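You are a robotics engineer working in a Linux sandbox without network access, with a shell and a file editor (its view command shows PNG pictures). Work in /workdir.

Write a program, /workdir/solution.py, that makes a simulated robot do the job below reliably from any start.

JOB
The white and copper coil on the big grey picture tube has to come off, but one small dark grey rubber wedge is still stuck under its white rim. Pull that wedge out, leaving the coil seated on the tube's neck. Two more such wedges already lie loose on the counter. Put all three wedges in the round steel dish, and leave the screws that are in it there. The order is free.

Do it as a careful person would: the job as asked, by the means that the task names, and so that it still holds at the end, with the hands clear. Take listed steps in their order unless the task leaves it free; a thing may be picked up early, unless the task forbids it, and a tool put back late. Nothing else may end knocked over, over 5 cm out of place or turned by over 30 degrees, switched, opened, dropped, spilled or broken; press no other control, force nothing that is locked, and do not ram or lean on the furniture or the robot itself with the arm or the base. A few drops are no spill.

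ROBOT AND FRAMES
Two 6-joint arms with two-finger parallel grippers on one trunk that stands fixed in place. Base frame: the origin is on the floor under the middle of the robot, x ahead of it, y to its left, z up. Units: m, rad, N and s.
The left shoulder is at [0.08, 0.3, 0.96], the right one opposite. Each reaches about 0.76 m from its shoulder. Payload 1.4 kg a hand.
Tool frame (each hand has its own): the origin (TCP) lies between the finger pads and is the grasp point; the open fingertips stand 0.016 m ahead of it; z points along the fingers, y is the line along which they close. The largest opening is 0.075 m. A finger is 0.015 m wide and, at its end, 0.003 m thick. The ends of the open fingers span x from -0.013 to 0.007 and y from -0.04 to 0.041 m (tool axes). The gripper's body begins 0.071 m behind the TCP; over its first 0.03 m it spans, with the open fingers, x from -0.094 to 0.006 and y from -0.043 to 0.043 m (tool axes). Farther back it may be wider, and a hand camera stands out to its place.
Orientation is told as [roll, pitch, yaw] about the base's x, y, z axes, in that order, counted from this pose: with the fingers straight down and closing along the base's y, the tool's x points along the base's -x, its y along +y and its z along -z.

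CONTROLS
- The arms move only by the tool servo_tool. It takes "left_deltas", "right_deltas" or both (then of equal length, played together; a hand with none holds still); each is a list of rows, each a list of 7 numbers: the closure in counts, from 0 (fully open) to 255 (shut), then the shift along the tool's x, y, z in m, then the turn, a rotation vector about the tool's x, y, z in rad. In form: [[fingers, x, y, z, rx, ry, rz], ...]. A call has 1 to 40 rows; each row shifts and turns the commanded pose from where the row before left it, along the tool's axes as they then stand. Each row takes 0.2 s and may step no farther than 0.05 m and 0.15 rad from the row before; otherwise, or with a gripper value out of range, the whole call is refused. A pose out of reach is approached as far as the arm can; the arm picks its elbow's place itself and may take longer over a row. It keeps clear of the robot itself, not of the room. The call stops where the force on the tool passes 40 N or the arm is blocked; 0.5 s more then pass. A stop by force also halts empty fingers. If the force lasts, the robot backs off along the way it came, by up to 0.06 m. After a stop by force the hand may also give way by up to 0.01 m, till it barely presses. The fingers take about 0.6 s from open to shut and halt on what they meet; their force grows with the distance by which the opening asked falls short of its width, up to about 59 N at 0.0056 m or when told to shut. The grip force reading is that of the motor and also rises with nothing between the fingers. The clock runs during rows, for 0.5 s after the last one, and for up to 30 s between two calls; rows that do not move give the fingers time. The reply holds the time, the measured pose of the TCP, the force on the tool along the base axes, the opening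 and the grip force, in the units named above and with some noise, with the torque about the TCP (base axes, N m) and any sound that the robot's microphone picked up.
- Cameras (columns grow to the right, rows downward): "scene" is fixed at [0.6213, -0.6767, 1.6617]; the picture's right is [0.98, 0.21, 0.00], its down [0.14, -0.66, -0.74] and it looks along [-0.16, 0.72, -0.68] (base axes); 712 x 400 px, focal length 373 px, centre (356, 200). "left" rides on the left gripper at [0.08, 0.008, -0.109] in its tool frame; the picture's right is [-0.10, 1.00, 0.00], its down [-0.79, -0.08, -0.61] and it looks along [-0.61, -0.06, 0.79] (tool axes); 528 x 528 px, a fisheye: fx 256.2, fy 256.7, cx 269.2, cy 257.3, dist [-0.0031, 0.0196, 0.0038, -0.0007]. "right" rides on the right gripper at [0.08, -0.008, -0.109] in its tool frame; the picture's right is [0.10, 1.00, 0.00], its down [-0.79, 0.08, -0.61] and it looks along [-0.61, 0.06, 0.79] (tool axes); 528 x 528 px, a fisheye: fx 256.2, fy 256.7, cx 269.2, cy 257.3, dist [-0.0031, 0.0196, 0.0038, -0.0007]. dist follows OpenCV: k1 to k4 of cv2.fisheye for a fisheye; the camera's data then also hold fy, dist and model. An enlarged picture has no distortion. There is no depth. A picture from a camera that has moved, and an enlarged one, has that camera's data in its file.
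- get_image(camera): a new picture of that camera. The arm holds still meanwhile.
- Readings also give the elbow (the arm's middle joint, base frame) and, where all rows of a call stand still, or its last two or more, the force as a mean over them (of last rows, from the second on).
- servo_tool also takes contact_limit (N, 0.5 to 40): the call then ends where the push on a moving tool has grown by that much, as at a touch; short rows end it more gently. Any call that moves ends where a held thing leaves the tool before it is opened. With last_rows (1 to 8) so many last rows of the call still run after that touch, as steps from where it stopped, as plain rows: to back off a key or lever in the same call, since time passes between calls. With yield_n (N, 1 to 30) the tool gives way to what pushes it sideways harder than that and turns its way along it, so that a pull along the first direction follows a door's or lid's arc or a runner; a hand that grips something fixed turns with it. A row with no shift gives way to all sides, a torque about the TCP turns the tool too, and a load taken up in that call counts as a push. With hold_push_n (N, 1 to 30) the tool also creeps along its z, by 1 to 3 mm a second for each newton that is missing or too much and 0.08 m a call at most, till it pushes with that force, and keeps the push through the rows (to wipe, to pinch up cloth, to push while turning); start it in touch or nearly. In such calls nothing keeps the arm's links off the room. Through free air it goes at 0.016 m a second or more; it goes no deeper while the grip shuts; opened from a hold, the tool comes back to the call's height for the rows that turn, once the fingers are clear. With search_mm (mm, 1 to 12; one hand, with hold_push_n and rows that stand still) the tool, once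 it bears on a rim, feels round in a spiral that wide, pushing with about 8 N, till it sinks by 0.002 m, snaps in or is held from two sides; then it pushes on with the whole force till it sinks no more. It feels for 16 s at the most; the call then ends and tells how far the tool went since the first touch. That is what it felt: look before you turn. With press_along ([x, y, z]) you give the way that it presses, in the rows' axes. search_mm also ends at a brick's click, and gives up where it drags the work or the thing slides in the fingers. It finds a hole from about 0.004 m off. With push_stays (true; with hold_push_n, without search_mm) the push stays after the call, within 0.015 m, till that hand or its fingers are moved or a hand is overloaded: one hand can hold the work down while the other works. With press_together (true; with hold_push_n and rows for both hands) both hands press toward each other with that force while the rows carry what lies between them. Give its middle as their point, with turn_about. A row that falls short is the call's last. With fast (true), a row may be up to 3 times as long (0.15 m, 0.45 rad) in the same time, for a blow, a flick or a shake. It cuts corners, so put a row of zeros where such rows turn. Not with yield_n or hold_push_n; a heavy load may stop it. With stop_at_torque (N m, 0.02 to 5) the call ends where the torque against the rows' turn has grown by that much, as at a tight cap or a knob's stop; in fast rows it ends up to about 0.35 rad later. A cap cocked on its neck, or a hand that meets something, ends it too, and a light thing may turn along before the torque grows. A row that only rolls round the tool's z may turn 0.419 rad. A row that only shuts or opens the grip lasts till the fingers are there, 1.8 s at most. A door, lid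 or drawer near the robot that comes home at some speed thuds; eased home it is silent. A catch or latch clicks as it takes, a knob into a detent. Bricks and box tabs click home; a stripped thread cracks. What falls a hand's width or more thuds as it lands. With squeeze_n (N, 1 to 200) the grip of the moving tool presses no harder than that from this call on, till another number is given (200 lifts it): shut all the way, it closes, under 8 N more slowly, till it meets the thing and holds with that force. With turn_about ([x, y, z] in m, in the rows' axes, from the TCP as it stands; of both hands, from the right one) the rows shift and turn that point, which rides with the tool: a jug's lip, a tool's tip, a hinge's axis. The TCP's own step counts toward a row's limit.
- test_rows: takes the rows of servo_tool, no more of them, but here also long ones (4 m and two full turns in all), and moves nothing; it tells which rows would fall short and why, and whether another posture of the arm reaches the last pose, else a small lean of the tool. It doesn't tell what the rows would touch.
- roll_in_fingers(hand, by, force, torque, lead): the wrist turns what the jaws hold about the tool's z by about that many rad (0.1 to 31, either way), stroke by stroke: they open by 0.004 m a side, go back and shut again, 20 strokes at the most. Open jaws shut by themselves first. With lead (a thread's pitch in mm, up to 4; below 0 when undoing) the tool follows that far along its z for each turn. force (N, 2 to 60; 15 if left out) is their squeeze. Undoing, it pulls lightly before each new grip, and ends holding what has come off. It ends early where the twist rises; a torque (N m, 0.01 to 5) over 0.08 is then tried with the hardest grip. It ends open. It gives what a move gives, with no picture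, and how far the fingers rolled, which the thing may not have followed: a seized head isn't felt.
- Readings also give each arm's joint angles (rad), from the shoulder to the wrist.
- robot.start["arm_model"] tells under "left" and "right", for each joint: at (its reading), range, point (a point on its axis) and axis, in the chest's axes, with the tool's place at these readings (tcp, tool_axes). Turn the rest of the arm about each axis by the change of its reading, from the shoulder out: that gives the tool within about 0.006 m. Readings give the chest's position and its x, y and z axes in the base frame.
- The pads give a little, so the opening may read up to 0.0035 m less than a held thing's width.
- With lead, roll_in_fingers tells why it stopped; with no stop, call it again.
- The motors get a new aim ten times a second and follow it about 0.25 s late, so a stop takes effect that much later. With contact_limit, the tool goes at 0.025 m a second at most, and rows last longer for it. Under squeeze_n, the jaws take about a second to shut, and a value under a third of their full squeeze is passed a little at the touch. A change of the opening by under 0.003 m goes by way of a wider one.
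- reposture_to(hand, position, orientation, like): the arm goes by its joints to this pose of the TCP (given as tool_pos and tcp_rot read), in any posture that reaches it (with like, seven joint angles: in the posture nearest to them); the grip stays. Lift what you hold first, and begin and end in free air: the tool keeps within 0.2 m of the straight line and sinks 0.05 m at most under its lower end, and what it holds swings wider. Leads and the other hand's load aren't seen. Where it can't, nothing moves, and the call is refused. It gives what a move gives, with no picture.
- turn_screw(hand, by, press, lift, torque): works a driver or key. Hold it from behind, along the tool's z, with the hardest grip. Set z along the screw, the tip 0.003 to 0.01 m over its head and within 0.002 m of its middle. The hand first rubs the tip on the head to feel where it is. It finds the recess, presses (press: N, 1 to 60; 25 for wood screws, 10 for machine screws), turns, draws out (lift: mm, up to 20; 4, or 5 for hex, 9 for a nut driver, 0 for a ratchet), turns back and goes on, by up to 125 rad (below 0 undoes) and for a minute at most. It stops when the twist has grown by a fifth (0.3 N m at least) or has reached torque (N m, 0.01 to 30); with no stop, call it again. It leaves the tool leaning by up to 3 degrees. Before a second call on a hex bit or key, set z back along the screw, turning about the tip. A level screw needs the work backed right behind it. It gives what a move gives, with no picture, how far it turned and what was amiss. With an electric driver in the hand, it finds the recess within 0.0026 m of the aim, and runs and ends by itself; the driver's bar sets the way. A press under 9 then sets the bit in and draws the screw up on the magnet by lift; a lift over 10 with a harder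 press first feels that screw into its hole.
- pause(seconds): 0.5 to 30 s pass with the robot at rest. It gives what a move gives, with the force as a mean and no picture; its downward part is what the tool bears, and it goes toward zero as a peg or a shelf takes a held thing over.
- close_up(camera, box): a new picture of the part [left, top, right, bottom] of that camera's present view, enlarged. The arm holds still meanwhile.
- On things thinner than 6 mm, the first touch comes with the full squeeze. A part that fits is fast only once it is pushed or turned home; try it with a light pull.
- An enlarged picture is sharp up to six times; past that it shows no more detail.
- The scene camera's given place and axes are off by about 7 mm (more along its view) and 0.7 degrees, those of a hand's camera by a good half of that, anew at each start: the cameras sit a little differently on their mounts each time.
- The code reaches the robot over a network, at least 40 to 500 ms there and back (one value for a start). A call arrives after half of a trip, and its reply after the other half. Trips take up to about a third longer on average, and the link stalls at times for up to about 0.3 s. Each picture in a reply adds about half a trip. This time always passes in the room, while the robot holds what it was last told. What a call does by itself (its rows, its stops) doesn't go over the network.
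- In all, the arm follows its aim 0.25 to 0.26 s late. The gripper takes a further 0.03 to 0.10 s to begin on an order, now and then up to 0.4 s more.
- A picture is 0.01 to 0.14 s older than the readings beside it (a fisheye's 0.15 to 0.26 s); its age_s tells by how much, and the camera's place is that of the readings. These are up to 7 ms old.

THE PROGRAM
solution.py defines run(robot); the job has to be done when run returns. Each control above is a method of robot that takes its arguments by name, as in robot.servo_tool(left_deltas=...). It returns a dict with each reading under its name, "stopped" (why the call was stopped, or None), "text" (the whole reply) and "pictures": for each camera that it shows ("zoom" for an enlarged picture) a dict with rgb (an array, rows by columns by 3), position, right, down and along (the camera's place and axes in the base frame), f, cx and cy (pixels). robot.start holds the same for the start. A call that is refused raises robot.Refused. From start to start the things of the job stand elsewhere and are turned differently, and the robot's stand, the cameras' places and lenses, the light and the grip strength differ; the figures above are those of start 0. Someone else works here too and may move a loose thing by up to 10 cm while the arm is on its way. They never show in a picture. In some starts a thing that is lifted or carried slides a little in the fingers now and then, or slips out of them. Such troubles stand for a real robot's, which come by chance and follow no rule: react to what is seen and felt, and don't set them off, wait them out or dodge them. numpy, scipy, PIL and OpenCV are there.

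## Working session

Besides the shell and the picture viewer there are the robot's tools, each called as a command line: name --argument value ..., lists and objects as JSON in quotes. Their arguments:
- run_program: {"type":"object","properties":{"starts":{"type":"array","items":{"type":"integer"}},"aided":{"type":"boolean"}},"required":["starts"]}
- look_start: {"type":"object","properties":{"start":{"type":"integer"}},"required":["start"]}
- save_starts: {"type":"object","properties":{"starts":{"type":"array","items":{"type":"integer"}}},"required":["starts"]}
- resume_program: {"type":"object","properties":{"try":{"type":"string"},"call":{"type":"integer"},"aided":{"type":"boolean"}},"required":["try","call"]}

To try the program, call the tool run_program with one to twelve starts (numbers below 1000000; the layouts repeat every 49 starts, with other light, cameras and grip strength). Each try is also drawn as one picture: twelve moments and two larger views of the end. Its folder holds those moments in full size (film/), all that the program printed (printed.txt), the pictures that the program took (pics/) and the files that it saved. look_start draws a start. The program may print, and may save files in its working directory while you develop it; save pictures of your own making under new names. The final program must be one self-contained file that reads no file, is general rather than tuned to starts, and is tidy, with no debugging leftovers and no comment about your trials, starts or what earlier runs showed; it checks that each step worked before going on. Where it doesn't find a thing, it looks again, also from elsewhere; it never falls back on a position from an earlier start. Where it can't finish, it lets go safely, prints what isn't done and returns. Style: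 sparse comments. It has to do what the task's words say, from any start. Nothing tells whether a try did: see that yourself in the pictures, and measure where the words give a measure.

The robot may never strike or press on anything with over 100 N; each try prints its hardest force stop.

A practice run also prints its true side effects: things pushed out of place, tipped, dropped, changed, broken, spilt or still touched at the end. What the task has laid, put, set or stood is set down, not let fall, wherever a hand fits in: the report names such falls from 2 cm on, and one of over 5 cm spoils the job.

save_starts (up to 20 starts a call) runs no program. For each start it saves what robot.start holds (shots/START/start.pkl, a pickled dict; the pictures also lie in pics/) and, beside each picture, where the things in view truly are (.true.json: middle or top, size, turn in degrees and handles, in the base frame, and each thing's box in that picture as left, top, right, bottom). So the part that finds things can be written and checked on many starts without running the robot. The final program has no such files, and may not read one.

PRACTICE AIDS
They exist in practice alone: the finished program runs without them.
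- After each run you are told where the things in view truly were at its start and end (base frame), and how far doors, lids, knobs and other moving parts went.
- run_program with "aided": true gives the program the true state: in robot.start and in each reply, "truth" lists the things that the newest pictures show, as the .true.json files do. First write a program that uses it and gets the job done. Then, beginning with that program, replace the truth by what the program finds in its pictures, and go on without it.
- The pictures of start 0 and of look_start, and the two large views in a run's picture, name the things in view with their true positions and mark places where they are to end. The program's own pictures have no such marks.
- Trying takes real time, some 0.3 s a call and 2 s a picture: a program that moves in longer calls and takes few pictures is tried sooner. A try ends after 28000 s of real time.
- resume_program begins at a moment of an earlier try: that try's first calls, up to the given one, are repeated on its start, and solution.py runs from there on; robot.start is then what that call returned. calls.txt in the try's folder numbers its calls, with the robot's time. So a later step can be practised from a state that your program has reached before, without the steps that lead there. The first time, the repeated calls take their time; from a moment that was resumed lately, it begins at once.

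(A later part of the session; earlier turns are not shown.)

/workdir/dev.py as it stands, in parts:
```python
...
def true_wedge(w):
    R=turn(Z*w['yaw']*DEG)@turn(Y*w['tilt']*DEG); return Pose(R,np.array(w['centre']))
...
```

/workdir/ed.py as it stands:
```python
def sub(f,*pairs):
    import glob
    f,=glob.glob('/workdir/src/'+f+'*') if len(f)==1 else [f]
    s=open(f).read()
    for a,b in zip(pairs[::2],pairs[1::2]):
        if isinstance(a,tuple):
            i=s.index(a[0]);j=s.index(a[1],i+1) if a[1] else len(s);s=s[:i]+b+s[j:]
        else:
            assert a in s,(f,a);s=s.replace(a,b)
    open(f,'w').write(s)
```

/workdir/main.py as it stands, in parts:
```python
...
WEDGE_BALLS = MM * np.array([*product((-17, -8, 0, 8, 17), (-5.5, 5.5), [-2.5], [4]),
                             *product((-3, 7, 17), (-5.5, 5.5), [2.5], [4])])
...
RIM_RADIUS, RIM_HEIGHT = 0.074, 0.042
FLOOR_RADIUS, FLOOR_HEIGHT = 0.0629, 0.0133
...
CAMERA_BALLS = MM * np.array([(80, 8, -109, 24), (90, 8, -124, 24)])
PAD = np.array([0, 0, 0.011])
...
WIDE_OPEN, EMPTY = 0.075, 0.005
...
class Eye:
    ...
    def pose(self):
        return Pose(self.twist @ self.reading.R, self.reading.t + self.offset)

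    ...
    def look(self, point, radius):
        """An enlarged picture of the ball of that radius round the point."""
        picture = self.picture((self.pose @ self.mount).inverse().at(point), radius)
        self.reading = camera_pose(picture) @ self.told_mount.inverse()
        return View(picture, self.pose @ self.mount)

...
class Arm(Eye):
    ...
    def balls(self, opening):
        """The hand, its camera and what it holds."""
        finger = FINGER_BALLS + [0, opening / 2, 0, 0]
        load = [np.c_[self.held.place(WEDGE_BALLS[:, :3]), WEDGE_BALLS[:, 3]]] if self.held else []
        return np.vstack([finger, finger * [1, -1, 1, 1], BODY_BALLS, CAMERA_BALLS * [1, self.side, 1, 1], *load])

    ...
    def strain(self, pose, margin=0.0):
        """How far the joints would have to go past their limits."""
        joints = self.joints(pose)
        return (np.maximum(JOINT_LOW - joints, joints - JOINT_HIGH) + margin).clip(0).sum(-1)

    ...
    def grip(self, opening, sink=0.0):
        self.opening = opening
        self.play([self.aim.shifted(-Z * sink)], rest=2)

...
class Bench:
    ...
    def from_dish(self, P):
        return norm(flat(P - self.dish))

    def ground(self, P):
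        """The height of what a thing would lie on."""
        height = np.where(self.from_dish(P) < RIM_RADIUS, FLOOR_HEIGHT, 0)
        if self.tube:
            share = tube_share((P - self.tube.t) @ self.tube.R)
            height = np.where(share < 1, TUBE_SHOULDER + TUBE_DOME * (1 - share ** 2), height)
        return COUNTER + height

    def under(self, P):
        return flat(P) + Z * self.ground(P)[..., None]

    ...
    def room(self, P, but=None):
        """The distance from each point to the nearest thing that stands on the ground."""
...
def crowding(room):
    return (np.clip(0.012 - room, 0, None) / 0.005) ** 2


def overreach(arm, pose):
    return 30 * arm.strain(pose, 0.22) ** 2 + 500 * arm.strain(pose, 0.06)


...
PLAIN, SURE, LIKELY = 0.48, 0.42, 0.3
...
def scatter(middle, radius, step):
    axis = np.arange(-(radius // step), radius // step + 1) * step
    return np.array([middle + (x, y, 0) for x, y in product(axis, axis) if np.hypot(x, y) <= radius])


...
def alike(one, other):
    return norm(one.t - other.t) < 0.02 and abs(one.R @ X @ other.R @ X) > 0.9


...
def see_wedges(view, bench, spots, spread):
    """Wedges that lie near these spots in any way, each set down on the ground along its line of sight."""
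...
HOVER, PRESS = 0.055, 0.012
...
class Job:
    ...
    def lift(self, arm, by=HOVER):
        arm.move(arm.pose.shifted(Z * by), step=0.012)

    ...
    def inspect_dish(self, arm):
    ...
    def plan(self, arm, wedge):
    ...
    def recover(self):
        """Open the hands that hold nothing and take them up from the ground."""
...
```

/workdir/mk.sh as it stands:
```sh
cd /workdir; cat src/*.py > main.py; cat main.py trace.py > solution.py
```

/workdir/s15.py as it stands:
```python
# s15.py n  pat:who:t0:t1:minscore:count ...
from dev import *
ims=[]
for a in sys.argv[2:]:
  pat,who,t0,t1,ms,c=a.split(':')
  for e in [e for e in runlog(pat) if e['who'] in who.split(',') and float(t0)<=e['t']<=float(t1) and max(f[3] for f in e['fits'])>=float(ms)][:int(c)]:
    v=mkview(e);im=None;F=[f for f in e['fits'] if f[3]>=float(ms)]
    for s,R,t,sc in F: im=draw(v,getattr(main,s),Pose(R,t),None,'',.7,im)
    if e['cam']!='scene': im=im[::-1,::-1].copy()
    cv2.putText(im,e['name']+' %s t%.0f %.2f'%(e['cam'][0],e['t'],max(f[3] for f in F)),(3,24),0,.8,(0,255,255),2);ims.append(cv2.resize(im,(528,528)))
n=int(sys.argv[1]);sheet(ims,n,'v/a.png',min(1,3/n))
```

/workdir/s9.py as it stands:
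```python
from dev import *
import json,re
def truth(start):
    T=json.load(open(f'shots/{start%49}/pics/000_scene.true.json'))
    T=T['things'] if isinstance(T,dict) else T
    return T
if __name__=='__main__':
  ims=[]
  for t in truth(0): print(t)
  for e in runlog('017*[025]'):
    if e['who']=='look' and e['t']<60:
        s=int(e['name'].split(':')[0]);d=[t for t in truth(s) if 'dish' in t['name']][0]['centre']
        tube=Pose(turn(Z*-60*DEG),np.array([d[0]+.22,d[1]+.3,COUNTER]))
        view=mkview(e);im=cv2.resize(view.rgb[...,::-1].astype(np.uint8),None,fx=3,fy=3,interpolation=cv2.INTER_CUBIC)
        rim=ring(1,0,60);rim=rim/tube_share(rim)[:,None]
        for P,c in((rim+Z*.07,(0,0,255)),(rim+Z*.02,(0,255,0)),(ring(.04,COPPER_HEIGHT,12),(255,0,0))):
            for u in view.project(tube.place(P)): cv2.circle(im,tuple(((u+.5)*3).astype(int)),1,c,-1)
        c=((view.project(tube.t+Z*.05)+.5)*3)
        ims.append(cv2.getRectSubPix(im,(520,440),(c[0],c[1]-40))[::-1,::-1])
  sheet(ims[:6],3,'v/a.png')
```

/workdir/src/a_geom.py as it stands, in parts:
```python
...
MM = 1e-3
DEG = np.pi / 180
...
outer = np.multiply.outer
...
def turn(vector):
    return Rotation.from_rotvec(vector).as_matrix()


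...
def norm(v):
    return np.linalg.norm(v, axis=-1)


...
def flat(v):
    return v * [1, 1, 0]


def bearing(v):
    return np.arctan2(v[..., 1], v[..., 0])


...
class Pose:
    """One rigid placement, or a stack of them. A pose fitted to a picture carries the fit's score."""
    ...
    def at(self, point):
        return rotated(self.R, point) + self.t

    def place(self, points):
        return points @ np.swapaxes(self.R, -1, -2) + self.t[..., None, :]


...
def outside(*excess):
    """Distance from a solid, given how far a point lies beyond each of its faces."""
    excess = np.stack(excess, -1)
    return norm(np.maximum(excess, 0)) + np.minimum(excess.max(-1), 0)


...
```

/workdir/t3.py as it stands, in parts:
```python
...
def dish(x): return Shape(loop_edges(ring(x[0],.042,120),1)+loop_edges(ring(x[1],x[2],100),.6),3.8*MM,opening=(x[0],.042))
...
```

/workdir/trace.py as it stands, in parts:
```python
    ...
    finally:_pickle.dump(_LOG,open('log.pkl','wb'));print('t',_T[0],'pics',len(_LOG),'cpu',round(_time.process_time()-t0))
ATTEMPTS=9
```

```bash
cd /workdir && cat > e.py <<'E'
from ed import sub
sub('b','''    shape.weights[shape.points[:, 0] < covered] = 0
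''','''    x, _, z = shape.points.T
    on_underside = (abs(shape.tangents[:, 1]) > 0.9) & (z < -6 * MM) & (abs(x) < 20 * MM)
    shape.weights[on_underside | (x < covered)] = 0
''')
sub('e','''    def clearance(''','''    def sight(self, P, eye, but=None):
        """The least room round each line of sight."""
        return self.room(P + outer(np.linspace(0, 0.8, 16) ** 2, eye - P), but).min(0)

    def clearance(''')
sub('g',('    sight_lines','    spots = spots[view'),'''    in_the_open = (bench.sight(spots, view.eye) > 0) & (bench.from_dish(spots) > RIM_RADIUS)
''')
sub('f','def plan_grasp','''def blindness(bench, pose, wedge):
    return crowding(bench.sight(wedge.t, pose.at(CAMERA_BALLS[0, :3]) + Z * LAST_LOOK, wedge))


def plan_grasp''',
'''        return awkward + 4 * lengthwise + overreach(arm, pose) + crowding(bench.clearance(pose, balls, wedge))
''','''        room = bench.clearance(pose, balls, wedge)
        return awkward + 4 * lengthwise + overreach(arm, pose) + crowding(room) + blindness(bench, pose, wedge)
''',
'''        return awkward + overreach(arm, pose) + crowding(room) + crowding(bench.room(end, wedge) / 4)
''','''        crowded = crowding(room) + crowding(bench.room(end, wedge) / 4)
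        return awkward + overreach(arm, pose) + crowded + blindness(bench, pose, wedge)
''','''@dataclass
class Plan''','''HOVER, LAST_LOOK, PRESS = 0.055, 0.03, 0.012


@dataclass
class Plan''')
sub('h','HOVER, PRESS = 0.055, 0.012\n','','trim + Z * 0.03','trim + Z * LAST_LOOK',
'max(norm(flat(miss)) - 0.002, miss[2])','max(norm(flat(miss)), miss[2])','wedge), 0.004)','wedge), 0.0065)','(arm), 0.012)','(arm), 0.013)',
'''                    if wedge.score > PLAIN or any(alike(wedge, other) for other in earlier):
''','''                    plain = wedge.score > PLAIN and bench.sight(wedge.t, view.eye) > 0
                    if plain or any(alike(wedge, other) for other in earlier):
''','''                for wedge in see_wedges(eye.look(spot, 0.05), bench, spot[None], 0.03):
''','''                view = eye.look(spot, 0.05)
                for wedge in see_wedges(view, bench, spot[None], 0.03):
''',
'''                    return

    def likely''','''                    return
            if bench.loose:
                return

    def likely''',
('    def recover','    def set_aside'),'''    def recover(self):
        """Open the hands that hold nothing and take them up; a wedge that got away may have fallen into the dish."""
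        self.setbacks += 1
        for arm in self.arms:
            pads = arm.pose.at(PAD)
            lost = arm.held and arm.gap < EMPTY
            if lost:
                arm.held, self.lost_at = None, self.bench.under(scatter(pads, 0.05, 0.045))
            if not arm.held:
                arm.grip(max(arm.opening, min(arm.gap + 0.009, WIDE_OPEN)))
            if self.bench.tube and pads[2] < self.bench.ground(pads) + 0.04:
                self.lift(arm)
            if lost and self.bench.from_dish(pads) < 0.15:
                self.inspect_dish(arm)

''')
E
python e.py; sh mk.sh; cat p2.py; python s15.py 5 020_start18:see_again:310:315:0:1 020_start21:see_again:180:190:0:1 020_start21:see_again:350:360:0:3
```

```text
from p1 import *
for i in (1,5,22,47):
    r,b=layout(i);a=Arm(r,'right')
    w=max(b.loose,key=lambda w:norm(flat(w.t-a.base)))
    for d in (0,.02,.02,.02):
        w.t=w.t+unit(flat(w.t-a.base))*d
        p=plan_nudge(b,a,w);print(i,'%.3f'%norm(flat(w.t-a.base)),round(p.cost,1),round(p.room/MM),p.stroke,a.joints(p.goal),p.goal.R[:,2])
```

View /workdir/v/a.png

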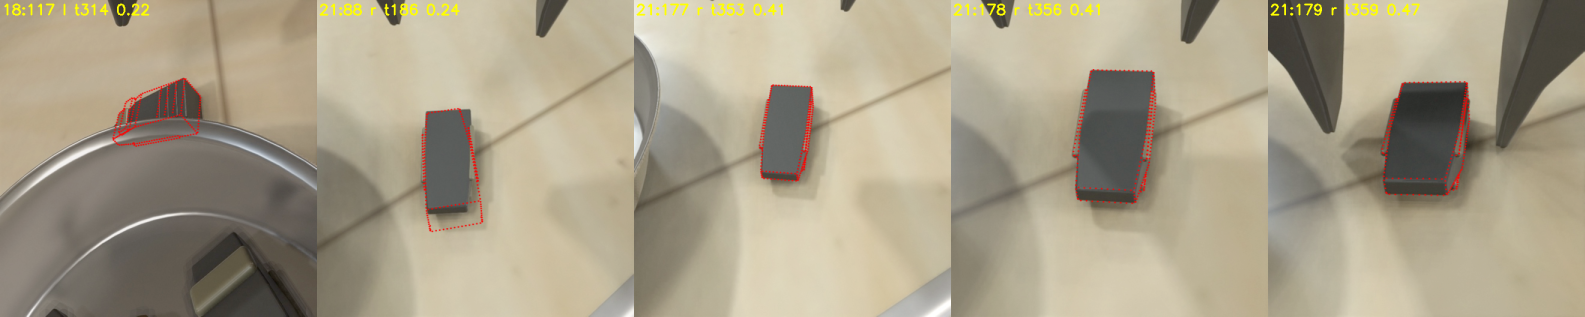

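```bash
cd /workdir && cat > p3.py <<'E'
from dev import *
from s9 import truth
class Rb: pass
def layout(i):
    r=Rb();r.start=pickle.load(open(f'shots/{i}/start.pkl','rb'));j=Job(r);b=j.bench;T=truth(i)
    d=np.array([t for t in T if 'dish' in t['name']][0]['centre']);d[2]=.9;b.dish=d
    b.tube=Pose(turn(Z*-60*DEG),d+[.22,.3,0]);m=d+[0,-.395,0]
    b.posts=[(m,.044,.08),(m-.05*X,.025,.08),(d+[.12,-.395,0],.034,.216)]
    b.screws=[Pose(LEVEL,d+[.026*np.cos(a),.026*np.sin(a),FLOOR_HEIGHT]) for a in np.array([-90,30,150])*DEG]
    b.loose=[true_wedge(t) for t in T if 'wedge' in t['name'] and t['centre'][2]<1]
    return j
if __name__=='__main__':
  rng=np.random.default_rng(int(sys.argv[1]));res=[]
  for n in range(int(sys.argv[2])):
    i=rng.integers(49);j=layout(i);b=j.bench
    if not b.loose: continue
    w=b.loose[rng.integers(len(b.loose))]
    while 1:
        a=rng.uniform(0,7);t=w.t+rng.uniform(.04,.1)*np.array([np.cos(a),np.sin(a),0]);R=turn(Z*rng.normal(0,.3))@w.R
        if b.room(Pose(R,t).place(WEDGE_BALLS[:,:3]),w).min()>.006 and t[0]>b.dish[0]-.06 and norm(flat(t-j.arms[0].base))<.715: break
    w.t,w.R=t,R;log=[]
    for k in range(5):
        near=min(j.arms,key=lambda arm: norm(w.t - arm.base))
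        p=min((j.plan(a,w) for a in j.arms if a is near or norm(w.t-a.base)<.66),key=lambda p:p.cost)
        s=b.sight(w.t,p.goal.at(CAMERA_BALLS[0,:3])+Z*(.03 if p.stroke is None else .055),w)
        P=p.goal.place(p.arm.balls(.05)[:,:3]);kc=b.dish+[.008,-.545,0];kr=(np.minimum(outside(norm(flat(P-kc))-.1,P[:,2]-1.0),outside(abs(P[:,0]-kc[0])-.1,abs(P[:,1]-kc[1])-.05,P[:,2]-1.125))-p.arm.balls(.05)[:,3]).min()
        log.append('%s%s c%.0f room %.0f sight %.0f r %.3f st %.2f k %.0f'%(p.arm.name[0],'G' if p.stroke is None else 'N',p.cost,p.room/MM,s/MM,norm(flat(w.t-p.arm.base)),p.arm.strain(p.goal,.05),kr/MM))
        bad=p.room<.003 or s<.005 or p.arm.strain(p.goal,.04)>0 or kr<.01
        if bad or p.stroke is None: break
        w.t=w.t+p.stroke*.7;w.R=turn(Z*rng.normal(0,.4))@w.R
    res.append(-1 if bad else k)
    if bad or k>1: print(i,(t-b.dish)[:2],round(bearing(R@X)/DEG),log,flush=True)
  print(np.unique(res,return_counts=True))
E
(timeout 500 python p3.py 1 150 > o1.txt &  timeout 500 python p3.py 2 150 > o2.txt; wait); cat o1.txt o2.txt
```

```text
20 [ 0.1809 -0.1885] 14 ['rN c16 room 2 sight 15 r 0.698 st 0.00 k 195']
7 [ 0.1029 -0.006 ] 105 ['rN c5 room 5 sight 15 r 0.610 st 0.00 k 239', 'rN c6 room 1 sight 17 r 0.633 st 0.00 k 374']
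7 [ 0.2282 -0.0874] 102 ['rN c6 room 13 sight 93 r 0.705 st 0.00 k 265', 'rN c1 room 21 sight 74 r 0.666 st 0.00 k 236', 'rG c6 room 10 sight 23 r 0.630 st 0.00 k 194']
38 [ 0.106  -0.0303] 167 ['rN c1 room 18 sight 15 r 0.604 st 0.00 k 276', 'rN c3 room 10 sight 16 r 0.628 st 0.00 k 254', 'rG c6 room 10 sight 2 r 0.607 st 0.00 k 356']
6 [0.0924 0.0142] -68 ['rN c15 room -6 sight 12 r 0.608 st 0.00 k 328']
26 [ 0.2012 -0.2273] 94 ['rN c8 room 12 sight 26 r 0.711 st 0.00 k 155', 'rN c1 room 18 sight 20 r 0.674 st 0.00 k 143', 'rG c5 room 10 sight 39 r 0.637 st 0.00 k 135']
6 [ 0.2329 -0.0915] -59 ['rN c7 room 12 sight 77 r 0.709 st 0.00 k 253', 'rN c1 room 20 sight 54 r 0.670 st 0.00 k 232', 'rG c5 room 16 sight 44 r 0.633 st 0.00 k 265']
45 [ 0.0998 -0.0011] -11 ['rN c7 room 3 sight 21 r 0.591 st 0.00 k 248', 'rN c2 room 6 sight 39 r 0.618 st 0.00 k 401', 'rG c7 room 8 sight 6 r 0.615 st 0.00 k 372']
33 [ 0.1989 -0.1709] 157 ['rN c9 room 9 sight 73 r 0.712 st 0.00 k 200', 'rN c1 room 19 sight 46 r 0.674 st 0.00 k 189', 'rG c4 room 11 sight 11 r 0.637 st 0.00 k 206']
45 [0.1009 0.0278] 29 ['rG c8 room 6 sight 0 r 0.602 st 0.00 k 401']
38 [ 0.0891 -0.0406] 175 ['rN c2 room 12 sight 11 r 0.584 st 0.00 k 249', 'rG c7 room 8 sight 1 r 0.618 st 0.00 k 376']
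48 [ 0.0999 -0.029 ] 146 ['rN c1 room 10 sight 14 r 0.573 st 0.00 k 278', 'rN c1 room 20 sight 17 r 0.605 st 0.00 k 323', 'rN c3 room 12 sight 38 r 0.623 st 0.00 k 353', 'rN c3 room 5 sight 36 r 0.629 st 0.00 k 391', 'lG c3 room 10 sight 9 r 0.524 st 0.00 k 448']
44 [ 0.1385 -0.1049] -83 ['rG c7 room 17 sight 4 r 0.614 st 0.00 k 281']
7 [ 0.2257 -0.0485] 99 ['rN c9 room 9 sight 58 r 0.712 st 0.00 k 269', 'rN c1 room 18 sight 34 r 0.674 st 0.00 k 283', 'rG c5 room 12 sight 30 r 0.635 st 0.00 k 308']
20 [ 0.1945 -0.2565] -123 ['rN c6 room 12 sight 94 r 0.705 st 0.00 k 121', 'rN c1 room 12 sight 91 r 0.667 st 0.00 k 113', 'rG c1 room 11 sight 74 r 0.629 st 0.00 k 103']
7 [ 0.0876 -0.0284] 89 ['rN c4 room 10 sight 11 r 0.587 st 0.00 k 198', 'rN c5 room 12 sight 14 r 0.618 st 0.00 k 273', 'rN c5 room 2 sight 37 r 0.638 st 0.00 k 401']
22 [ 0.0775 -0.0609] -123 ['rN c3 room 17 sight 12 r 0.602 st 0.00 k 242', 'rN c4 room 10 sight 11 r 0.634 st 0.00 k 239', 'rG c5 room 5 sight 30 r 0.605 st 0.00 k 209']
```

```bash
cd /workdir && cat > e.py <<'E'
from ed import sub
sub('h','''"""Set the arm right by a wedge; tells whether it still lies where it was seen."""''','''"""Set the arm right by a wedge; false if its place is in full view and it is not there."""''',
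'''                return True
        return False
''','''                return True
        return wedge is not self.bench.stuck and self.bench.sight(wedge.t, view.eye, wedge) < 0.008
''','plan.room < -0.003','plan.room < -0.007')
E
python e.py; sed -i 's/^ATTEMPTS=9/ATTEMPTS=12/' trace.py; sh mk.sh
```

```text
(no output)
```

run_program --starts '[73,74,75,77,78,79,80,81,82,84,85,86]'

```text
start 73: the program ran to its end; ended at 271 s after 127 calls; force stops 0; side effects: none; picture: runs/021_start73/film.png
truly, at the start (base frame, m): rubber wedge middle [0.651, 0.219, 1.05], turned -167.0 degrees; steel parts dish middle [0.52, -0.06, 0.921], turned -90.0 degrees; rubber wedge middle [0.673, -0.174, 0.907], turned 97.0 degrees; rubber wedge middle [0.661, -0.269, 0.906], turned 125.0 degrees; enamel mug middle [0.52, -0.455, 0.94], turned -180.0 degrees; tube screw middle [0.52, -0.086, 0.925], turned -90.0 degrees; tube screw middle [0.497, -0.047, 0.925], turned -10.0 degrees; tube screw middle [0.543, -0.047, 0.925], turned -50.0 degrees; water bottle middle [0.64, -0.455, 1.006], turned -90.0 degrees; stove kettle middle [0.545, -0.605, 1.012], turned 180.0 degrees; kettle lid middle [0.528, -0.605, 1.037], turned 180.0 degrees; lid middle [0.64, -0.455, 1.11], turned -90.0 degrees; picture tube middle [0.766, 0.25, 1.066], turned -60.0 degrees
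truly, at the end (base frame, m): rubber wedge middle [0.492, -0.095, 0.921], turned 128.0 degrees; steel parts dish middle [0.519, -0.06, 0.921], turned -90.0 degrees; rubber wedge middle [0.522, -0.021, 0.921], turned 179.0 degrees; rubber wedge middle [0.56, -0.078, 0.92], turned -125.0 degrees; tube screw middle [0.52, -0.086, 0.925], turned -90.0 degrees; tube screw middle [0.497, -0.047, 0.925], turned -9.0 degrees; tube screw middle [0.542, -0.047, 0.925], turned -50.0 degrees; deflection yoke middle [0.74, 0.24, 1.11], turned -60.0 degrees; lid middle [0.64, -0.455, 1.11], turned -90.0 degrees; enamel mug middle [0.52, -0.455, 0.94], turned -180.0 degrees; picture tube middle [0.766, 0.25, 1.066], turned -60.0 degrees; water bottle middle [0.64, -0.455, 1.006], turned -90.0 degrees; degaussing lead middle [0.779, 0.301, 1.006]
truly, parts that move: yoke clamp screw turns from 0 (shut) to 1080 (open) degrees: 0 at the start, 0 to 0 on the way, 0 at the end
Setback: what the hand goes for is no longer where it was seen.
All three wedges are in the dish.
t 271.1 pics 70 cpu 50

start 74: the program ran to its end; ended at 240 s after 119 calls; force stops 0; side effects: none; picture: runs/021_start74/film.png
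truly, at the start (base frame, m): rubber wedge middle [0.701, 0.169, 1.05], turned -167.0 degrees; steel parts dish middle [0.57, -0.11, 0.921], turned -90.0 degrees; rubber wedge middle [0.7, -0.298, 0.907], turned -130.0 degrees; rubber wedge middle [0.577, -0.227, 0.906], turned 8.0 degrees; tube screw middle [0.57, -0.136, 0.925], turned -90.0 degrees; tube screw middle [0.547, -0.097, 0.925], turned -10.0 degrees; enamel mug middle [0.57, -0.505, 0.94], turned -180.0 degrees; tube screw middle [0.593, -0.097, 0.925], turned -50.0 degrees; water bottle middle [0.69, -0.505, 1.006], turned -90.0 degrees; stove kettle middle [0.595, -0.655, 1.012], turned 180.0 degrees; picture tube middle [0.816, 0.2, 1.066], turned -60.0 degrees; kettle lid middle [0.578, -0.655, 1.037], turned 180.0 degrees; lid middle [0.69, -0.505, 1.11], turned -90.0 degrees
truly, at the end (base frame, m): rubber wedge middle [0.536, -0.134, 0.921], turned 136.0 degrees; steel parts dish middle [0.57, -0.11, 0.921], turned -90.0 degrees; rubber wedge middle [0.608, -0.13, 0.921], turned -125.0 degrees; rubber wedge middle [0.573, -0.07, 0.92], turned -7.0 degrees; tube screw middle [0.57, -0.136, 0.925], turned -90.0 degrees; tube screw middle [0.547, -0.097, 0.925], turned -10.0 degrees; tube screw middle [0.593, -0.097, 0.925], turned -50.0 degrees; lid middle [0.69, -0.505, 1.11], turned -90.0 degrees; enamel mug middle [0.57, -0.505, 0.94], turned -180.0 degrees; deflection yoke middle [0.79, 0.19, 1.11], turned -60.0 degrees
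truly, parts that move: yoke clamp screw turns from 0 (shut) to 1080 (open) degrees: 0 at the start, 0 to 0 on the way, 0 at the end
All three wedges are in the dish.
t 239.9 pics 67 cpu 49

start 75: the program ran to its end; ended at 290 s after 117 calls; force stops 0; side effects: none; picture: runs/021_start75/film.png
truly, at the start (base frame, m): rubber wedge middle [0.701, 0.219, 1.05], turned -167.0 degrees; steel parts dish middle [0.57, -0.06, 0.921], turned -90.0 degrees; rubber wedge middle [0.722, -0.254, 0.907], turned 23.0 degrees; rubber wedge middle [0.685, -0.307, 0.906], turned 102.0 degrees; enamel mug middle [0.57, -0.455, 0.94], turned -180.0 degrees; tube screw middle [0.57, -0.086, 0.925], turned -90.0 degrees; tube screw middle [0.547, -0.047, 0.925], turned -10.0 degrees; tube screw middle [0.593, -0.047, 0.925], turned -50.0 degrees; water bottle middle [0.69, -0.455, 1.006], turned -90.0 degrees; stove kettle middle [0.595, -0.605, 1.012], turned 180.0 degrees; lid middle [0.69, -0.455, 1.11], turned -90.0 degrees; picture tube middle [0.816, 0.25, 1.066], turned -60.0 degrees; deflection yoke middle [0.79, 0.24, 1.11], turned -60.0 degrees; degaussing lead middle [0.829, 0.301, 1.006]
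truly, at the end (base frame, m): rubber wedge middle [0.546, -0.092, 0.921], turned 103.0 degrees; steel parts dish middle [0.571, -0.059, 0.921], turned -91.0 degrees; rubber wedge middle [0.577, -0.019, 0.921], turned 12.0 degrees; rubber wedge middle [0.613, -0.076, 0.92], turned 62.0 degrees; tube screw middle [0.576, -0.085, 0.925], turned -90.0 degrees; lid middle [0.69, -0.455, 1.11], turned -90.0 degrees; tube screw middle [0.549, -0.046, 0.925], turned -11.0 degrees; enamel mug middle [0.57, -0.455, 0.94], turned -180.0 degrees; tube screw middle [0.593, -0.047, 0.925], turned -51.0 degrees; deflection yoke middle [0.79, 0.24, 1.11], turned -60.0 degrees; water bottle middle [0.69, -0.455, 1.006], turned -90.0 degrees
truly, parts that move: yoke clamp screw turns from 0 (shut) to 1080 (open) degrees: 0 at the start, 0 to 0 on the way, -0 at the end
All three wedges are in the dish.
t 289.4 pics 65 cpu 52

start 77: the program ran to its end; ended at 207 s after 112 calls; force stops 0; side effects: none; picture: runs/021_start77/film.png
truly, at the start (base frame, m): rubber wedge middle [0.651, 0.269, 1.05], turned -167.0 degrees; steel parts dish middle [0.52, -0.01, 0.921], turned -90.0 degrees; rubber wedge middle [0.686, -0.1, 0.907], turned -165.0 degrees; rubber wedge middle [0.553, -0.234, 0.906], turned -142.0 degrees; enamel mug middle [0.52, -0.405, 0.94], turned -180.0 degrees; tube screw middle [0.52, -0.036, 0.925], turned -90.0 degrees; tube screw middle [0.497, 0.003, 0.925], turned -10.0 degrees; stove kettle middle [0.545, -0.555, 1.012], turned 180.0 degrees; water bottle middle [0.64, -0.405, 1.006], turned -90.0 degrees; kettle lid middle [0.528, -0.555, 1.037], turned 180.0 degrees; tube screw middle [0.543, 0.003, 0.925], turned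 -50.0 degrees; lid middle [0.64, -0.405, 1.11], turned -90.0 degrees; picture tube middle [0.766, 0.3, 1.066], turned -60.0 degrees
truly, at the end (base frame, m): rubber wedge middle [0.487, -0.035, 0.921], turned 110.0 degrees; steel parts dish middle [0.52, -0.01, 0.921], turned -90.0 degrees; rubber wedge middle [0.528, 0.03, 0.921], turned -172.0 degrees; rubber wedge middle [0.558, -0.027, 0.92], turned -129.0 degrees; lid middle [0.64, -0.405, 1.11], turned -90.0 degrees; enamel mug middle [0.52, -0.405, 0.94], turned -180.0 degrees; deflection yoke middle [0.74, 0.29, 1.11], turned -60.0 degrees; water bottle middle [0.64, -0.405, 1.006], turned -90.0 degrees; tube screw middle [0.52, -0.036, 0.925], turned -90.0 degrees; kettle lid middle [0.528, -0.555, 1.037], turned 180.0 degrees; tube screw middle [0.498, 0.003, 0.925], turned -10.0 degrees; tube screw middle [0.543, 0.003, 0.925], turned -50.0 degrees; stove kettle middle [0.545, -0.555, 1.012], turned 180.0 degrees; picture tube middle [0.766, 0.3, 1.066], turned -60.0 degrees
truly, parts that move: yoke clamp screw turns from 0 (shut) to 1080 (open) degrees: 0 at the start, 0 to 0 on the way, 0 at the end
All three wedges are in the dish.
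t 207.2 pics 61 cpu 44

start 78: the program ran to its end; ended at 249 s after 123 calls; force stops 0; side effects: none; picture: runs/021_start78/film.png
truly, at the start (base frame, m): rubber wedge middle [0.651, 0.219, 1.05], turned -167.0 degrees; steel parts dish middle [0.52, -0.06, 0.921], turned -90.0 degrees; rubber wedge middle [0.688, -0.197, 0.907], turned -157.0 degrees; rubber wedge middle [0.527, -0.181, 0.906], turned -6.0 degrees; enamel mug middle [0.52, -0.455, 0.94], turned -180.0 degrees; tube screw middle [0.52, -0.086, 0.925], turned -90.0 degrees; tube screw middle [0.497, -0.047, 0.925], turned -10.0 degrees; tube screw middle [0.543, -0.047, 0.925], turned -50.0 degrees; water bottle middle [0.64, -0.455, 1.006], turned -90.0 degrees; stove kettle middle [0.545, -0.605, 1.012], turned 180.0 degrees; kettle lid middle [0.528, -0.605, 1.037], turned 180.0 degrees; lid middle [0.64, -0.455, 1.11], turned -90.0 degrees; picture tube middle [0.766, 0.25, 1.066], turned -60.0 degrees
truly, at the end (base frame, m): rubber wedge middle [0.491, -0.086, 0.921], turned 111.0 degrees; steel parts dish middle [0.52, -0.06, 0.921], turned -90.0 degrees; rubber wedge middle [0.527, -0.016, 0.921], turned -165.0 degrees; rubber wedge middle [0.557, -0.078, 0.92], turned 57.0 degrees; tube screw middle [0.52, -0.086, 0.925], turned -90.0 degrees; tube screw middle [0.498, -0.047, 0.925], turned -10.0 degrees; tube screw middle [0.542, -0.047, 0.925], turned -50.0 degrees; deflection yoke middle [0.74, 0.24, 1.11], turned -60.0 degrees; lid middle [0.64, -0.455, 1.11], turned -90.0 degrees; enamel mug middle [0.52, -0.455, 0.94], turned -180.0 degrees; picture tube middle [0.766, 0.25, 1.066], turned -60.0 degrees; water bottle middle [0.64, -0.455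, 1.006], turned -90.0 degrees; degaussing lead middle [0.779, 0.301, 1.006]
truly, parts that move: yoke clamp screw turns from 0 (shut) to 1080 (open) degrees: 0 at the start, 0 to 0 on the way, -0 at the end
Setback: what the hand goes for is no longer where it was seen.
All three wedges are in the dish.
t 248.5 pics 66 cpu 48

start 79: the program ran to its end; ended at 238 s after 113 calls; force stops 0; side effects: none; picture: runs/021_start79/film.png
truly, at the start (base frame, m): rubber wedge middle [0.651, 0.219, 1.05], turned -167.0 degrees; steel parts dish middle [0.52, -0.06, 0.921], turned -90.0 degrees; rubber wedge middle [0.656, -0.143, 0.907], turned -70.0 degrees; rubber wedge middle [0.646, -0.26, 0.906], turned -95.0 degrees; enamel mug middle [0.52, -0.455, 0.94], turned -180.0 degrees; tube screw middle [0.52, -0.086, 0.925], turned -90.0 degrees; tube screw middle [0.497, -0.047, 0.925], turned -10.0 degrees; tube screw middle [0.543, -0.047, 0.925], turned -50.0 degrees; water bottle middle [0.64, -0.455, 1.006], turned -90.0 degrees; stove kettle middle [0.545, -0.605, 1.012], turned 180.0 degrees; kettle lid middle [0.528, -0.605, 1.037], turned 180.0 degrees; lid middle [0.64, -0.455, 1.11], turned -90.0 degrees; picture tube middle [0.766, 0.25, 1.066], turned -60.0 degrees
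truly, at the end (base frame, m): rubber wedge middle [0.494, -0.093, 0.921], turned 128.0 degrees; steel parts dish middle [0.52, -0.06, 0.921], turned -89.0 degrees; rubber wedge middle [0.522, -0.02, 0.921], turned 2.0 degrees; rubber wedge middle [0.56, -0.076, 0.92], turned -126.0 degrees; lid middle [0.64, -0.455, 1.11], turned -90.0 degrees; tube screw middle [0.52, -0.086, 0.925], turned -89.0 degrees; tube screw middle [0.497, -0.048, 0.925], turned -9.0 degrees; enamel mug middle [0.52, -0.455, 0.94], turned -180.0 degrees; deflection yoke middle [0.74, 0.24, 1.11], turned -60.0 degrees; tube screw middle [0.542, -0.047, 0.925], turned -49.0 degrees; water bottle middle [0.64, -0.455, 1.006], turned -90.0 degrees; kettle lid middle [0.528, -0.605, 1.037], turned 180.0 degrees; picture tube middle [0.766, 0.25, 1.066], turned -60.0 degrees
truly, parts that move: yoke clamp screw turns from 0 (shut) to 1080 (open) degrees: 0 at the start, 0 to 0 on the way, 0 at the end
All three wedges are in the dish.
t 238.0 pics 59 cpu 48

start 80: the program ran to its end; ended at 249 s after 150 calls; force stops 0; side effects: none; picture: runs/021_start80/film.png
truly, at the start (base frame, m): rubber wedge middle [0.651, 0.319, 1.05], turned -167.0 degrees; steel parts dish middle [0.52, 0.04, 0.921], turned -90.0 degrees; rubber wedge middle [0.684, -0.13, 0.907], turned 164.0 degrees; rubber wedge middle [0.549, -0.181, 0.906], turned -133.0 degrees; enamel mug middle [0.52, -0.355, 0.94], turned -180.0 degrees; tube screw middle [0.497, 0.053, 0.925], turned -10.0 degrees; stove kettle middle [0.545, -0.505, 1.012], turned 180.0 degrees; kettle lid middle [0.528, -0.505, 1.037], turned 180.0 degrees; tube screw middle [0.543, 0.053, 0.925], turned -50.0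 degrees; water bottle middle [0.64, -0.355, 1.006], turned -90.0 degrees; tube screw middle [0.52, 0.014, 0.925], turned -90.0 degrees; lid middle [0.64, -0.355, 1.11], turned -90.0 degrees; picture tube middle [0.766, 0.35, 1.066], turned -60.0 degrees
truly, at the end (base frame, m): rubber wedge middle [0.526, 0.081, 0.921], turned -175.0 degrees; steel parts dish middle [0.52, 0.04, 0.921], turned -90.0 degrees; rubber wedge middle [0.488, 0.016, 0.923], turned -111.0 degrees; rubber wedge middle [0.561, 0.028, 0.92], turned -133.0 degrees; tube screw middle [0.498, 0.053, 0.925], turned -10.0 degrees; lid middle [0.64, -0.355, 1.11], turned -90.0 degrees; tube screw middle [0.543, 0.053, 0.925], turned -50.0 degrees; tube screw middle [0.52, 0.014, 0.925], turned -90.0 degrees; enamel mug middle [0.52, -0.355, 0.94], turned -180.0 degrees; water bottle middle [0.64, -0.355, 1.006], turned -90.0 degrees; deflection yoke middle [0.74, 0.34, 1.11], turned -60.0 degrees; kettle lid middle [0.528, -0.505, 1.037], turned 180.0 degrees; stove kettle middle [0.545, -0.505, 1.012], turned 180.0 degrees; picture tube middle [0.766, 0.35, 1.066], turned -60.0 degrees
truly, parts that move: yoke clamp screw turns from 0 (shut) to 1080 (open) degrees: -0 at the start, -0 to -0 on the way, -0 at the end
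Setback: a wedge is not in sight.
All three wedges are in the dish.
t 248.9 pics 93 cpu 61

start 81: the program ran to its end; ended at 256 s after 130 calls; force stops 0; side effects: none; picture: runs/021_start81/film.png
truly, at the start (base frame, m): rubber wedge middle [0.701, 0.219, 1.05], turned -167.0 degrees; steel parts dish middle [0.57, -0.06, 0.921], turned -90.0 degrees; rubber wedge middle [0.659, -0.221, 0.907], turned -10.0 degrees; rubber wedge middle [0.62, -0.326, 0.906], turned 130.0 degrees; enamel mug middle [0.57, -0.455, 0.94], turned -180.0 degrees; tube screw middle [0.57, -0.086, 0.925], turned -90.0 degrees; tube screw middle [0.547, -0.047, 0.925], turned -10.0 degrees; tube screw middle [0.593, -0.047, 0.925], turned -50.0 degrees; water bottle middle [0.69, -0.455, 1.006], turned -90.0 degrees; stove kettle middle [0.595, -0.605, 1.012], turned 180.0 degrees; kettle lid middle [0.578, -0.605, 1.037], turned 180.0 degrees; lid middle [0.69, -0.455, 1.11], turned -90.0 degrees; picture tube middle [0.816, 0.25, 1.066], turned -60.0 degrees
truly, at the end (base frame, m): rubber wedge middle [0.546, -0.085, 0.921], turned 97.0 degrees; steel parts dish middle [0.57, -0.061, 0.921], turned -90.0 degrees; rubber wedge middle [0.609, -0.079, 0.921], turned 50.0 degrees; rubber wedge middle [0.576, -0.02, 0.92], turned -171.0 degrees; tube screw middle [0.57, -0.086, 0.925], turned -90.0 degrees; tube screw middle [0.548, -0.048, 0.925], turned -10.0 degrees; tube screw middle [0.593, -0.047, 0.925], turned -50.0 degrees; yoke clamp screw middle [0.795, 0.215, 1.159], turned to 0.0 degrees (shut 0.0, open 1080.0); deflection yoke middle [0.79, 0.24, 1.11], turned -60.0 degrees; lid middle [0.69, -0.455, 1.11], turned -90.0 degrees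; enamel mug middle [0.57, -0.455, 0.94], turned -180.0 degrees; water bottle middle [0.69, -0.455, 1.006], turned -90.0 degrees; picture tube middle [0.816, 0.25, 1.066], turned -60.0 degrees
truly, parts that move: yoke clamp screw turns from 0 (shut) to 1080 (open) degrees: 0 at the start, 0 to 0 on the way, 0 at the end
Setback: the wedge is no longer where it was seen.
All three wedges are in the dish.
t 256.4 pics 75 cpu 53

start 82: the program ran to its end; ended at 226 s after 121 calls; force stops 0; side effects: none; picture: runs/021_start82/film.png
truly, at the start (base frame, m): rubber wedge middle [0.701, 0.219, 1.05], turned -167.0 degrees; steel parts dish middle [0.57, -0.06, 0.921], turned -90.0 degrees; rubber wedge middle [0.66, -0.207, 0.907], turned -121.0 degrees; rubber wedge middle [0.725, -0.243, 0.906], turned 174.0 degrees; enamel mug middle [0.57, -0.455, 0.94], turned -180.0 degrees; tube screw middle [0.57, -0.086, 0.925], turned -90.0 degrees; tube screw middle [0.547, -0.047, 0.925], turned -10.0 degrees; tube screw middle [0.593, -0.047, 0.925], turned -50.0 degrees; water bottle middle [0.69, -0.455, 1.006], turned -90.0 degrees; stove kettle middle [0.595, -0.605, 1.012], turned 180.0 degrees; kettle lid middle [0.578, -0.605, 1.037], turned 180.0 degrees; picture tube middle [0.816, 0.25, 1.066], turned -60.0 degrees
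truly, at the end (base frame, m): rubber wedge middle [0.543, -0.087, 0.921], turned 98.0 degrees; steel parts dish middle [0.57, -0.06, 0.921], turned -90.0 degrees; rubber wedge middle [0.575, -0.022, 0.921], turned -171.0 degrees; rubber wedge middle [0.61, -0.077, 0.92], turned -112.0 degrees; lid middle [0.69, -0.455, 1.11], turned -90.0 degrees; tube screw middle [0.57, -0.086, 0.925], turned -90.0 degrees; enamel mug middle [0.57, -0.455, 0.94], turned -180.0 degrees; tube screw middle [0.547, -0.047, 0.925], turned -10.0 degrees; tube screw middle [0.592, -0.047, 0.925], turned -50.0 degrees; deflection yoke middle [0.79, 0.24, 1.11], turned -60.0 degrees; water bottle middle [0.69, -0.455, 1.006], turned -90.0 degrees; kettle lid middle [0.578, -0.605, 1.037], turned 180.0 degrees
truly, parts that move: yoke clamp screw turns from 0 (shut) to 1080 (open) degrees: 0 at the start, 0 to 0 on the way, 0 at the end
All three wedges are in the dish.
t 225.9 pics 68 cpu 51

start 84: the program ran to its end; ended at 233 s after 116 calls; force stops 0; side effects: none; picture: runs/021_start84/film.png
truly, at the start (base frame, m): rubber wedge middle [0.651, 0.169, 1.05], turned -167.0 degrees; steel parts dish middle [0.52, -0.11, 0.921], turned -90.0 degrees; rubber wedge middle [0.57, -0.229, 0.907], turned 26.0 degrees; rubber wedge middle [0.515, -0.343, 0.906], turned 8.0 degrees; tube screw middle [0.52, -0.136, 0.925], turned -90.0 degrees; tube screw middle [0.497, -0.097, 0.925], turned -10.0 degrees; enamel mug middle [0.52, -0.505, 0.94], turned -180.0 degrees; tube screw middle [0.543, -0.097, 0.925], turned -50.0 degrees; water bottle middle [0.64, -0.505, 1.006], turned -90.0 degrees; stove kettle middle [0.545, -0.655, 1.012], turned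 180.0 degrees
truly, at the end (base frame, m): rubber wedge middle [0.492, -0.138, 0.921], turned 102.0 degrees; steel parts dish middle [0.52, -0.11, 0.921], turned -90.0 degrees; rubber wedge middle [0.554, -0.131, 0.921], turned 54.0 degrees; rubber wedge middle [0.517, -0.07, 0.92], turned 3.0 degrees; tube screw middle [0.52, -0.136, 0.925], turned -90.0 degrees; tube screw middle [0.497, -0.097, 0.925], turned -10.0 degrees; tube screw middle [0.542, -0.097, 0.925], turned -50.0 degrees; lid middle [0.64, -0.505, 1.11], turned -90.0 degrees; deflection yoke middle [0.74, 0.19, 1.11], turned -60.0 degrees; enamel mug middle [0.52, -0.505, 0.94], turned -180.0 degrees; water bottle middle [0.64, -0.505, 1.006], turned -90.0 degrees
truly, parts that move: yoke clamp screw turns from 0 (shut) to 1080 (open) degrees: 0 at the start, 0 to 0 on the way, 0 at the end
All three wedges are in the dish.
t 232.8 pics 64 cpu 46

start 85: the program ran to its end; ended at 217 s after 116 calls; force stops 0; side effects: none; picture: runs/021_start85/film.png
truly, at the start (base frame, m): rubber wedge middle [0.651, 0.219, 1.05], turned -167.0 degrees; steel parts dish middle [0.52, -0.06, 0.921], turned -90.0 degrees; rubber wedge middle [0.69, -0.238, 0.907], turned -124.0 degrees; rubber wedge middle [0.596, -0.323, 0.906], turned -159.0 degrees; enamel mug middle [0.52, -0.455, 0.94], turned -180.0 degrees; tube screw middle [0.52, -0.086, 0.925], turned -90.0 degrees; tube screw middle [0.497, -0.047, 0.925], turned -10.0 degrees; tube screw middle [0.543, -0.047, 0.925], turned -50.0 degrees; water bottle middle [0.64, -0.455, 1.006], turned -90.0 degrees; stove kettle middle [0.545, -0.605, 1.012], turned 180.0 degrees; kettle lid middle [0.528, -0.605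, 1.037], turned 180.0 degrees; lid middle [0.64, -0.455, 1.11], turned -90.0 degrees; picture tube middle [0.766, 0.25, 1.066], turned -60.0 degrees
truly, at the end (base frame, m): rubber wedge middle [0.49, -0.087, 0.921], turned 99.0 degrees; steel parts dish middle [0.52, -0.059, 0.921], turned -90.0 degrees; rubber wedge middle [0.558, -0.078, 0.921], turned -125.0 degrees; rubber wedge middle [0.524, -0.014, 0.92], turned -169.0 degrees; lid middle [0.64, -0.455, 1.11], turned -90.0 degrees; tube screw middle [0.52, -0.085, 0.925], turned -90.0 degrees; tube screw middle [0.497, -0.046, 0.925], turned -10.0 degrees; enamel mug middle [0.52, -0.455, 0.94], turned -180.0 degrees; deflection yoke middle [0.74, 0.24, 1.11], turned -60.0 degrees; tube screw middle [0.542, -0.046, 0.925], turned -50.0 degrees; water bottle middle [0.64, -0.455, 1.006], turned -90.0 degrees; kettle lid middle [0.528, -0.605, 1.037], turned 180.0 degrees
truly, parts that move: yoke clamp screw turns from 0 (shut) to 1080 (open) degrees: 0 at the start, 0 to 0 on the way, 0 at the end
All three wedges are in the dish.
t 216.9 pics 65 cpu 50

start 86: the program ran to its end; ended at 227 s after 109 calls; force stops 0; side effects: none; picture: runs/021_start86/film.png
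truly, at the start (base frame, m): rubber wedge middle [0.651, 0.219, 1.05], turned -167.0 degrees; steel parts dish middle [0.52, -0.06, 0.921], turned -90.0 degrees; rubber wedge middle [0.679, -0.164, 0.907], turned 86.0 degrees; rubber wedge middle [0.537, -0.168, 0.906], turned 27.0 degrees; enamel mug middle [0.52, -0.455, 0.94], turned -180.0 degrees; tube screw middle [0.52, -0.086, 0.925], turned -90.0 degrees; tube screw middle [0.497, -0.047, 0.925], turned -10.0 degrees; tube screw middle [0.543, -0.047, 0.925], turned -50.0 degrees; water bottle middle [0.64, -0.455, 1.006], turned -90.0 degrees; stove kettle middle [0.545, -0.605, 1.012], turned 180.0 degrees; kettle lid middle [0.528, -0.605, 1.037], turned 180.0 degrees; picture tube middle [0.766, 0.25, 1.066], turned -60.0 degrees
truly, at the end (base frame, m): rubber wedge middle [0.489, -0.087, 0.921], turned 100.0 degrees; steel parts dish middle [0.52, -0.06, 0.921], turned -90.0 degrees; rubber wedge middle [0.526, -0.02, 0.921], turned 164.0 degrees; rubber wedge middle [0.559, -0.078, 0.92], turned 64.0 degrees; lid middle [0.64, -0.455, 1.11], turned -90.0 degrees; tube screw middle [0.52, -0.086, 0.925], turned -90.0 degrees; tube screw middle [0.497, -0.047, 0.925], turned -10.0 degrees; deflection yoke middle [0.74, 0.24, 1.11], turned -60.0 degrees; enamel mug middle [0.52, -0.455, 0.94], turned -180.0 degrees; tube screw middle [0.542, -0.047, 0.925], turned -50.0 degrees; water bottle middle [0.64, -0.455, 1.006], turned -90.0 degrees; kettle lid middle [0.528, -0.605, 1.037], turned 180.0 degrees
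truly, parts that move: yoke clamp screw turns from 0 (shut) to 1080 (open) degrees: 0 at the start, 0 to 0 on the way, 0 at the end
All three wedges are in the dish.
t 226.7 pics 58 cpu 46
```

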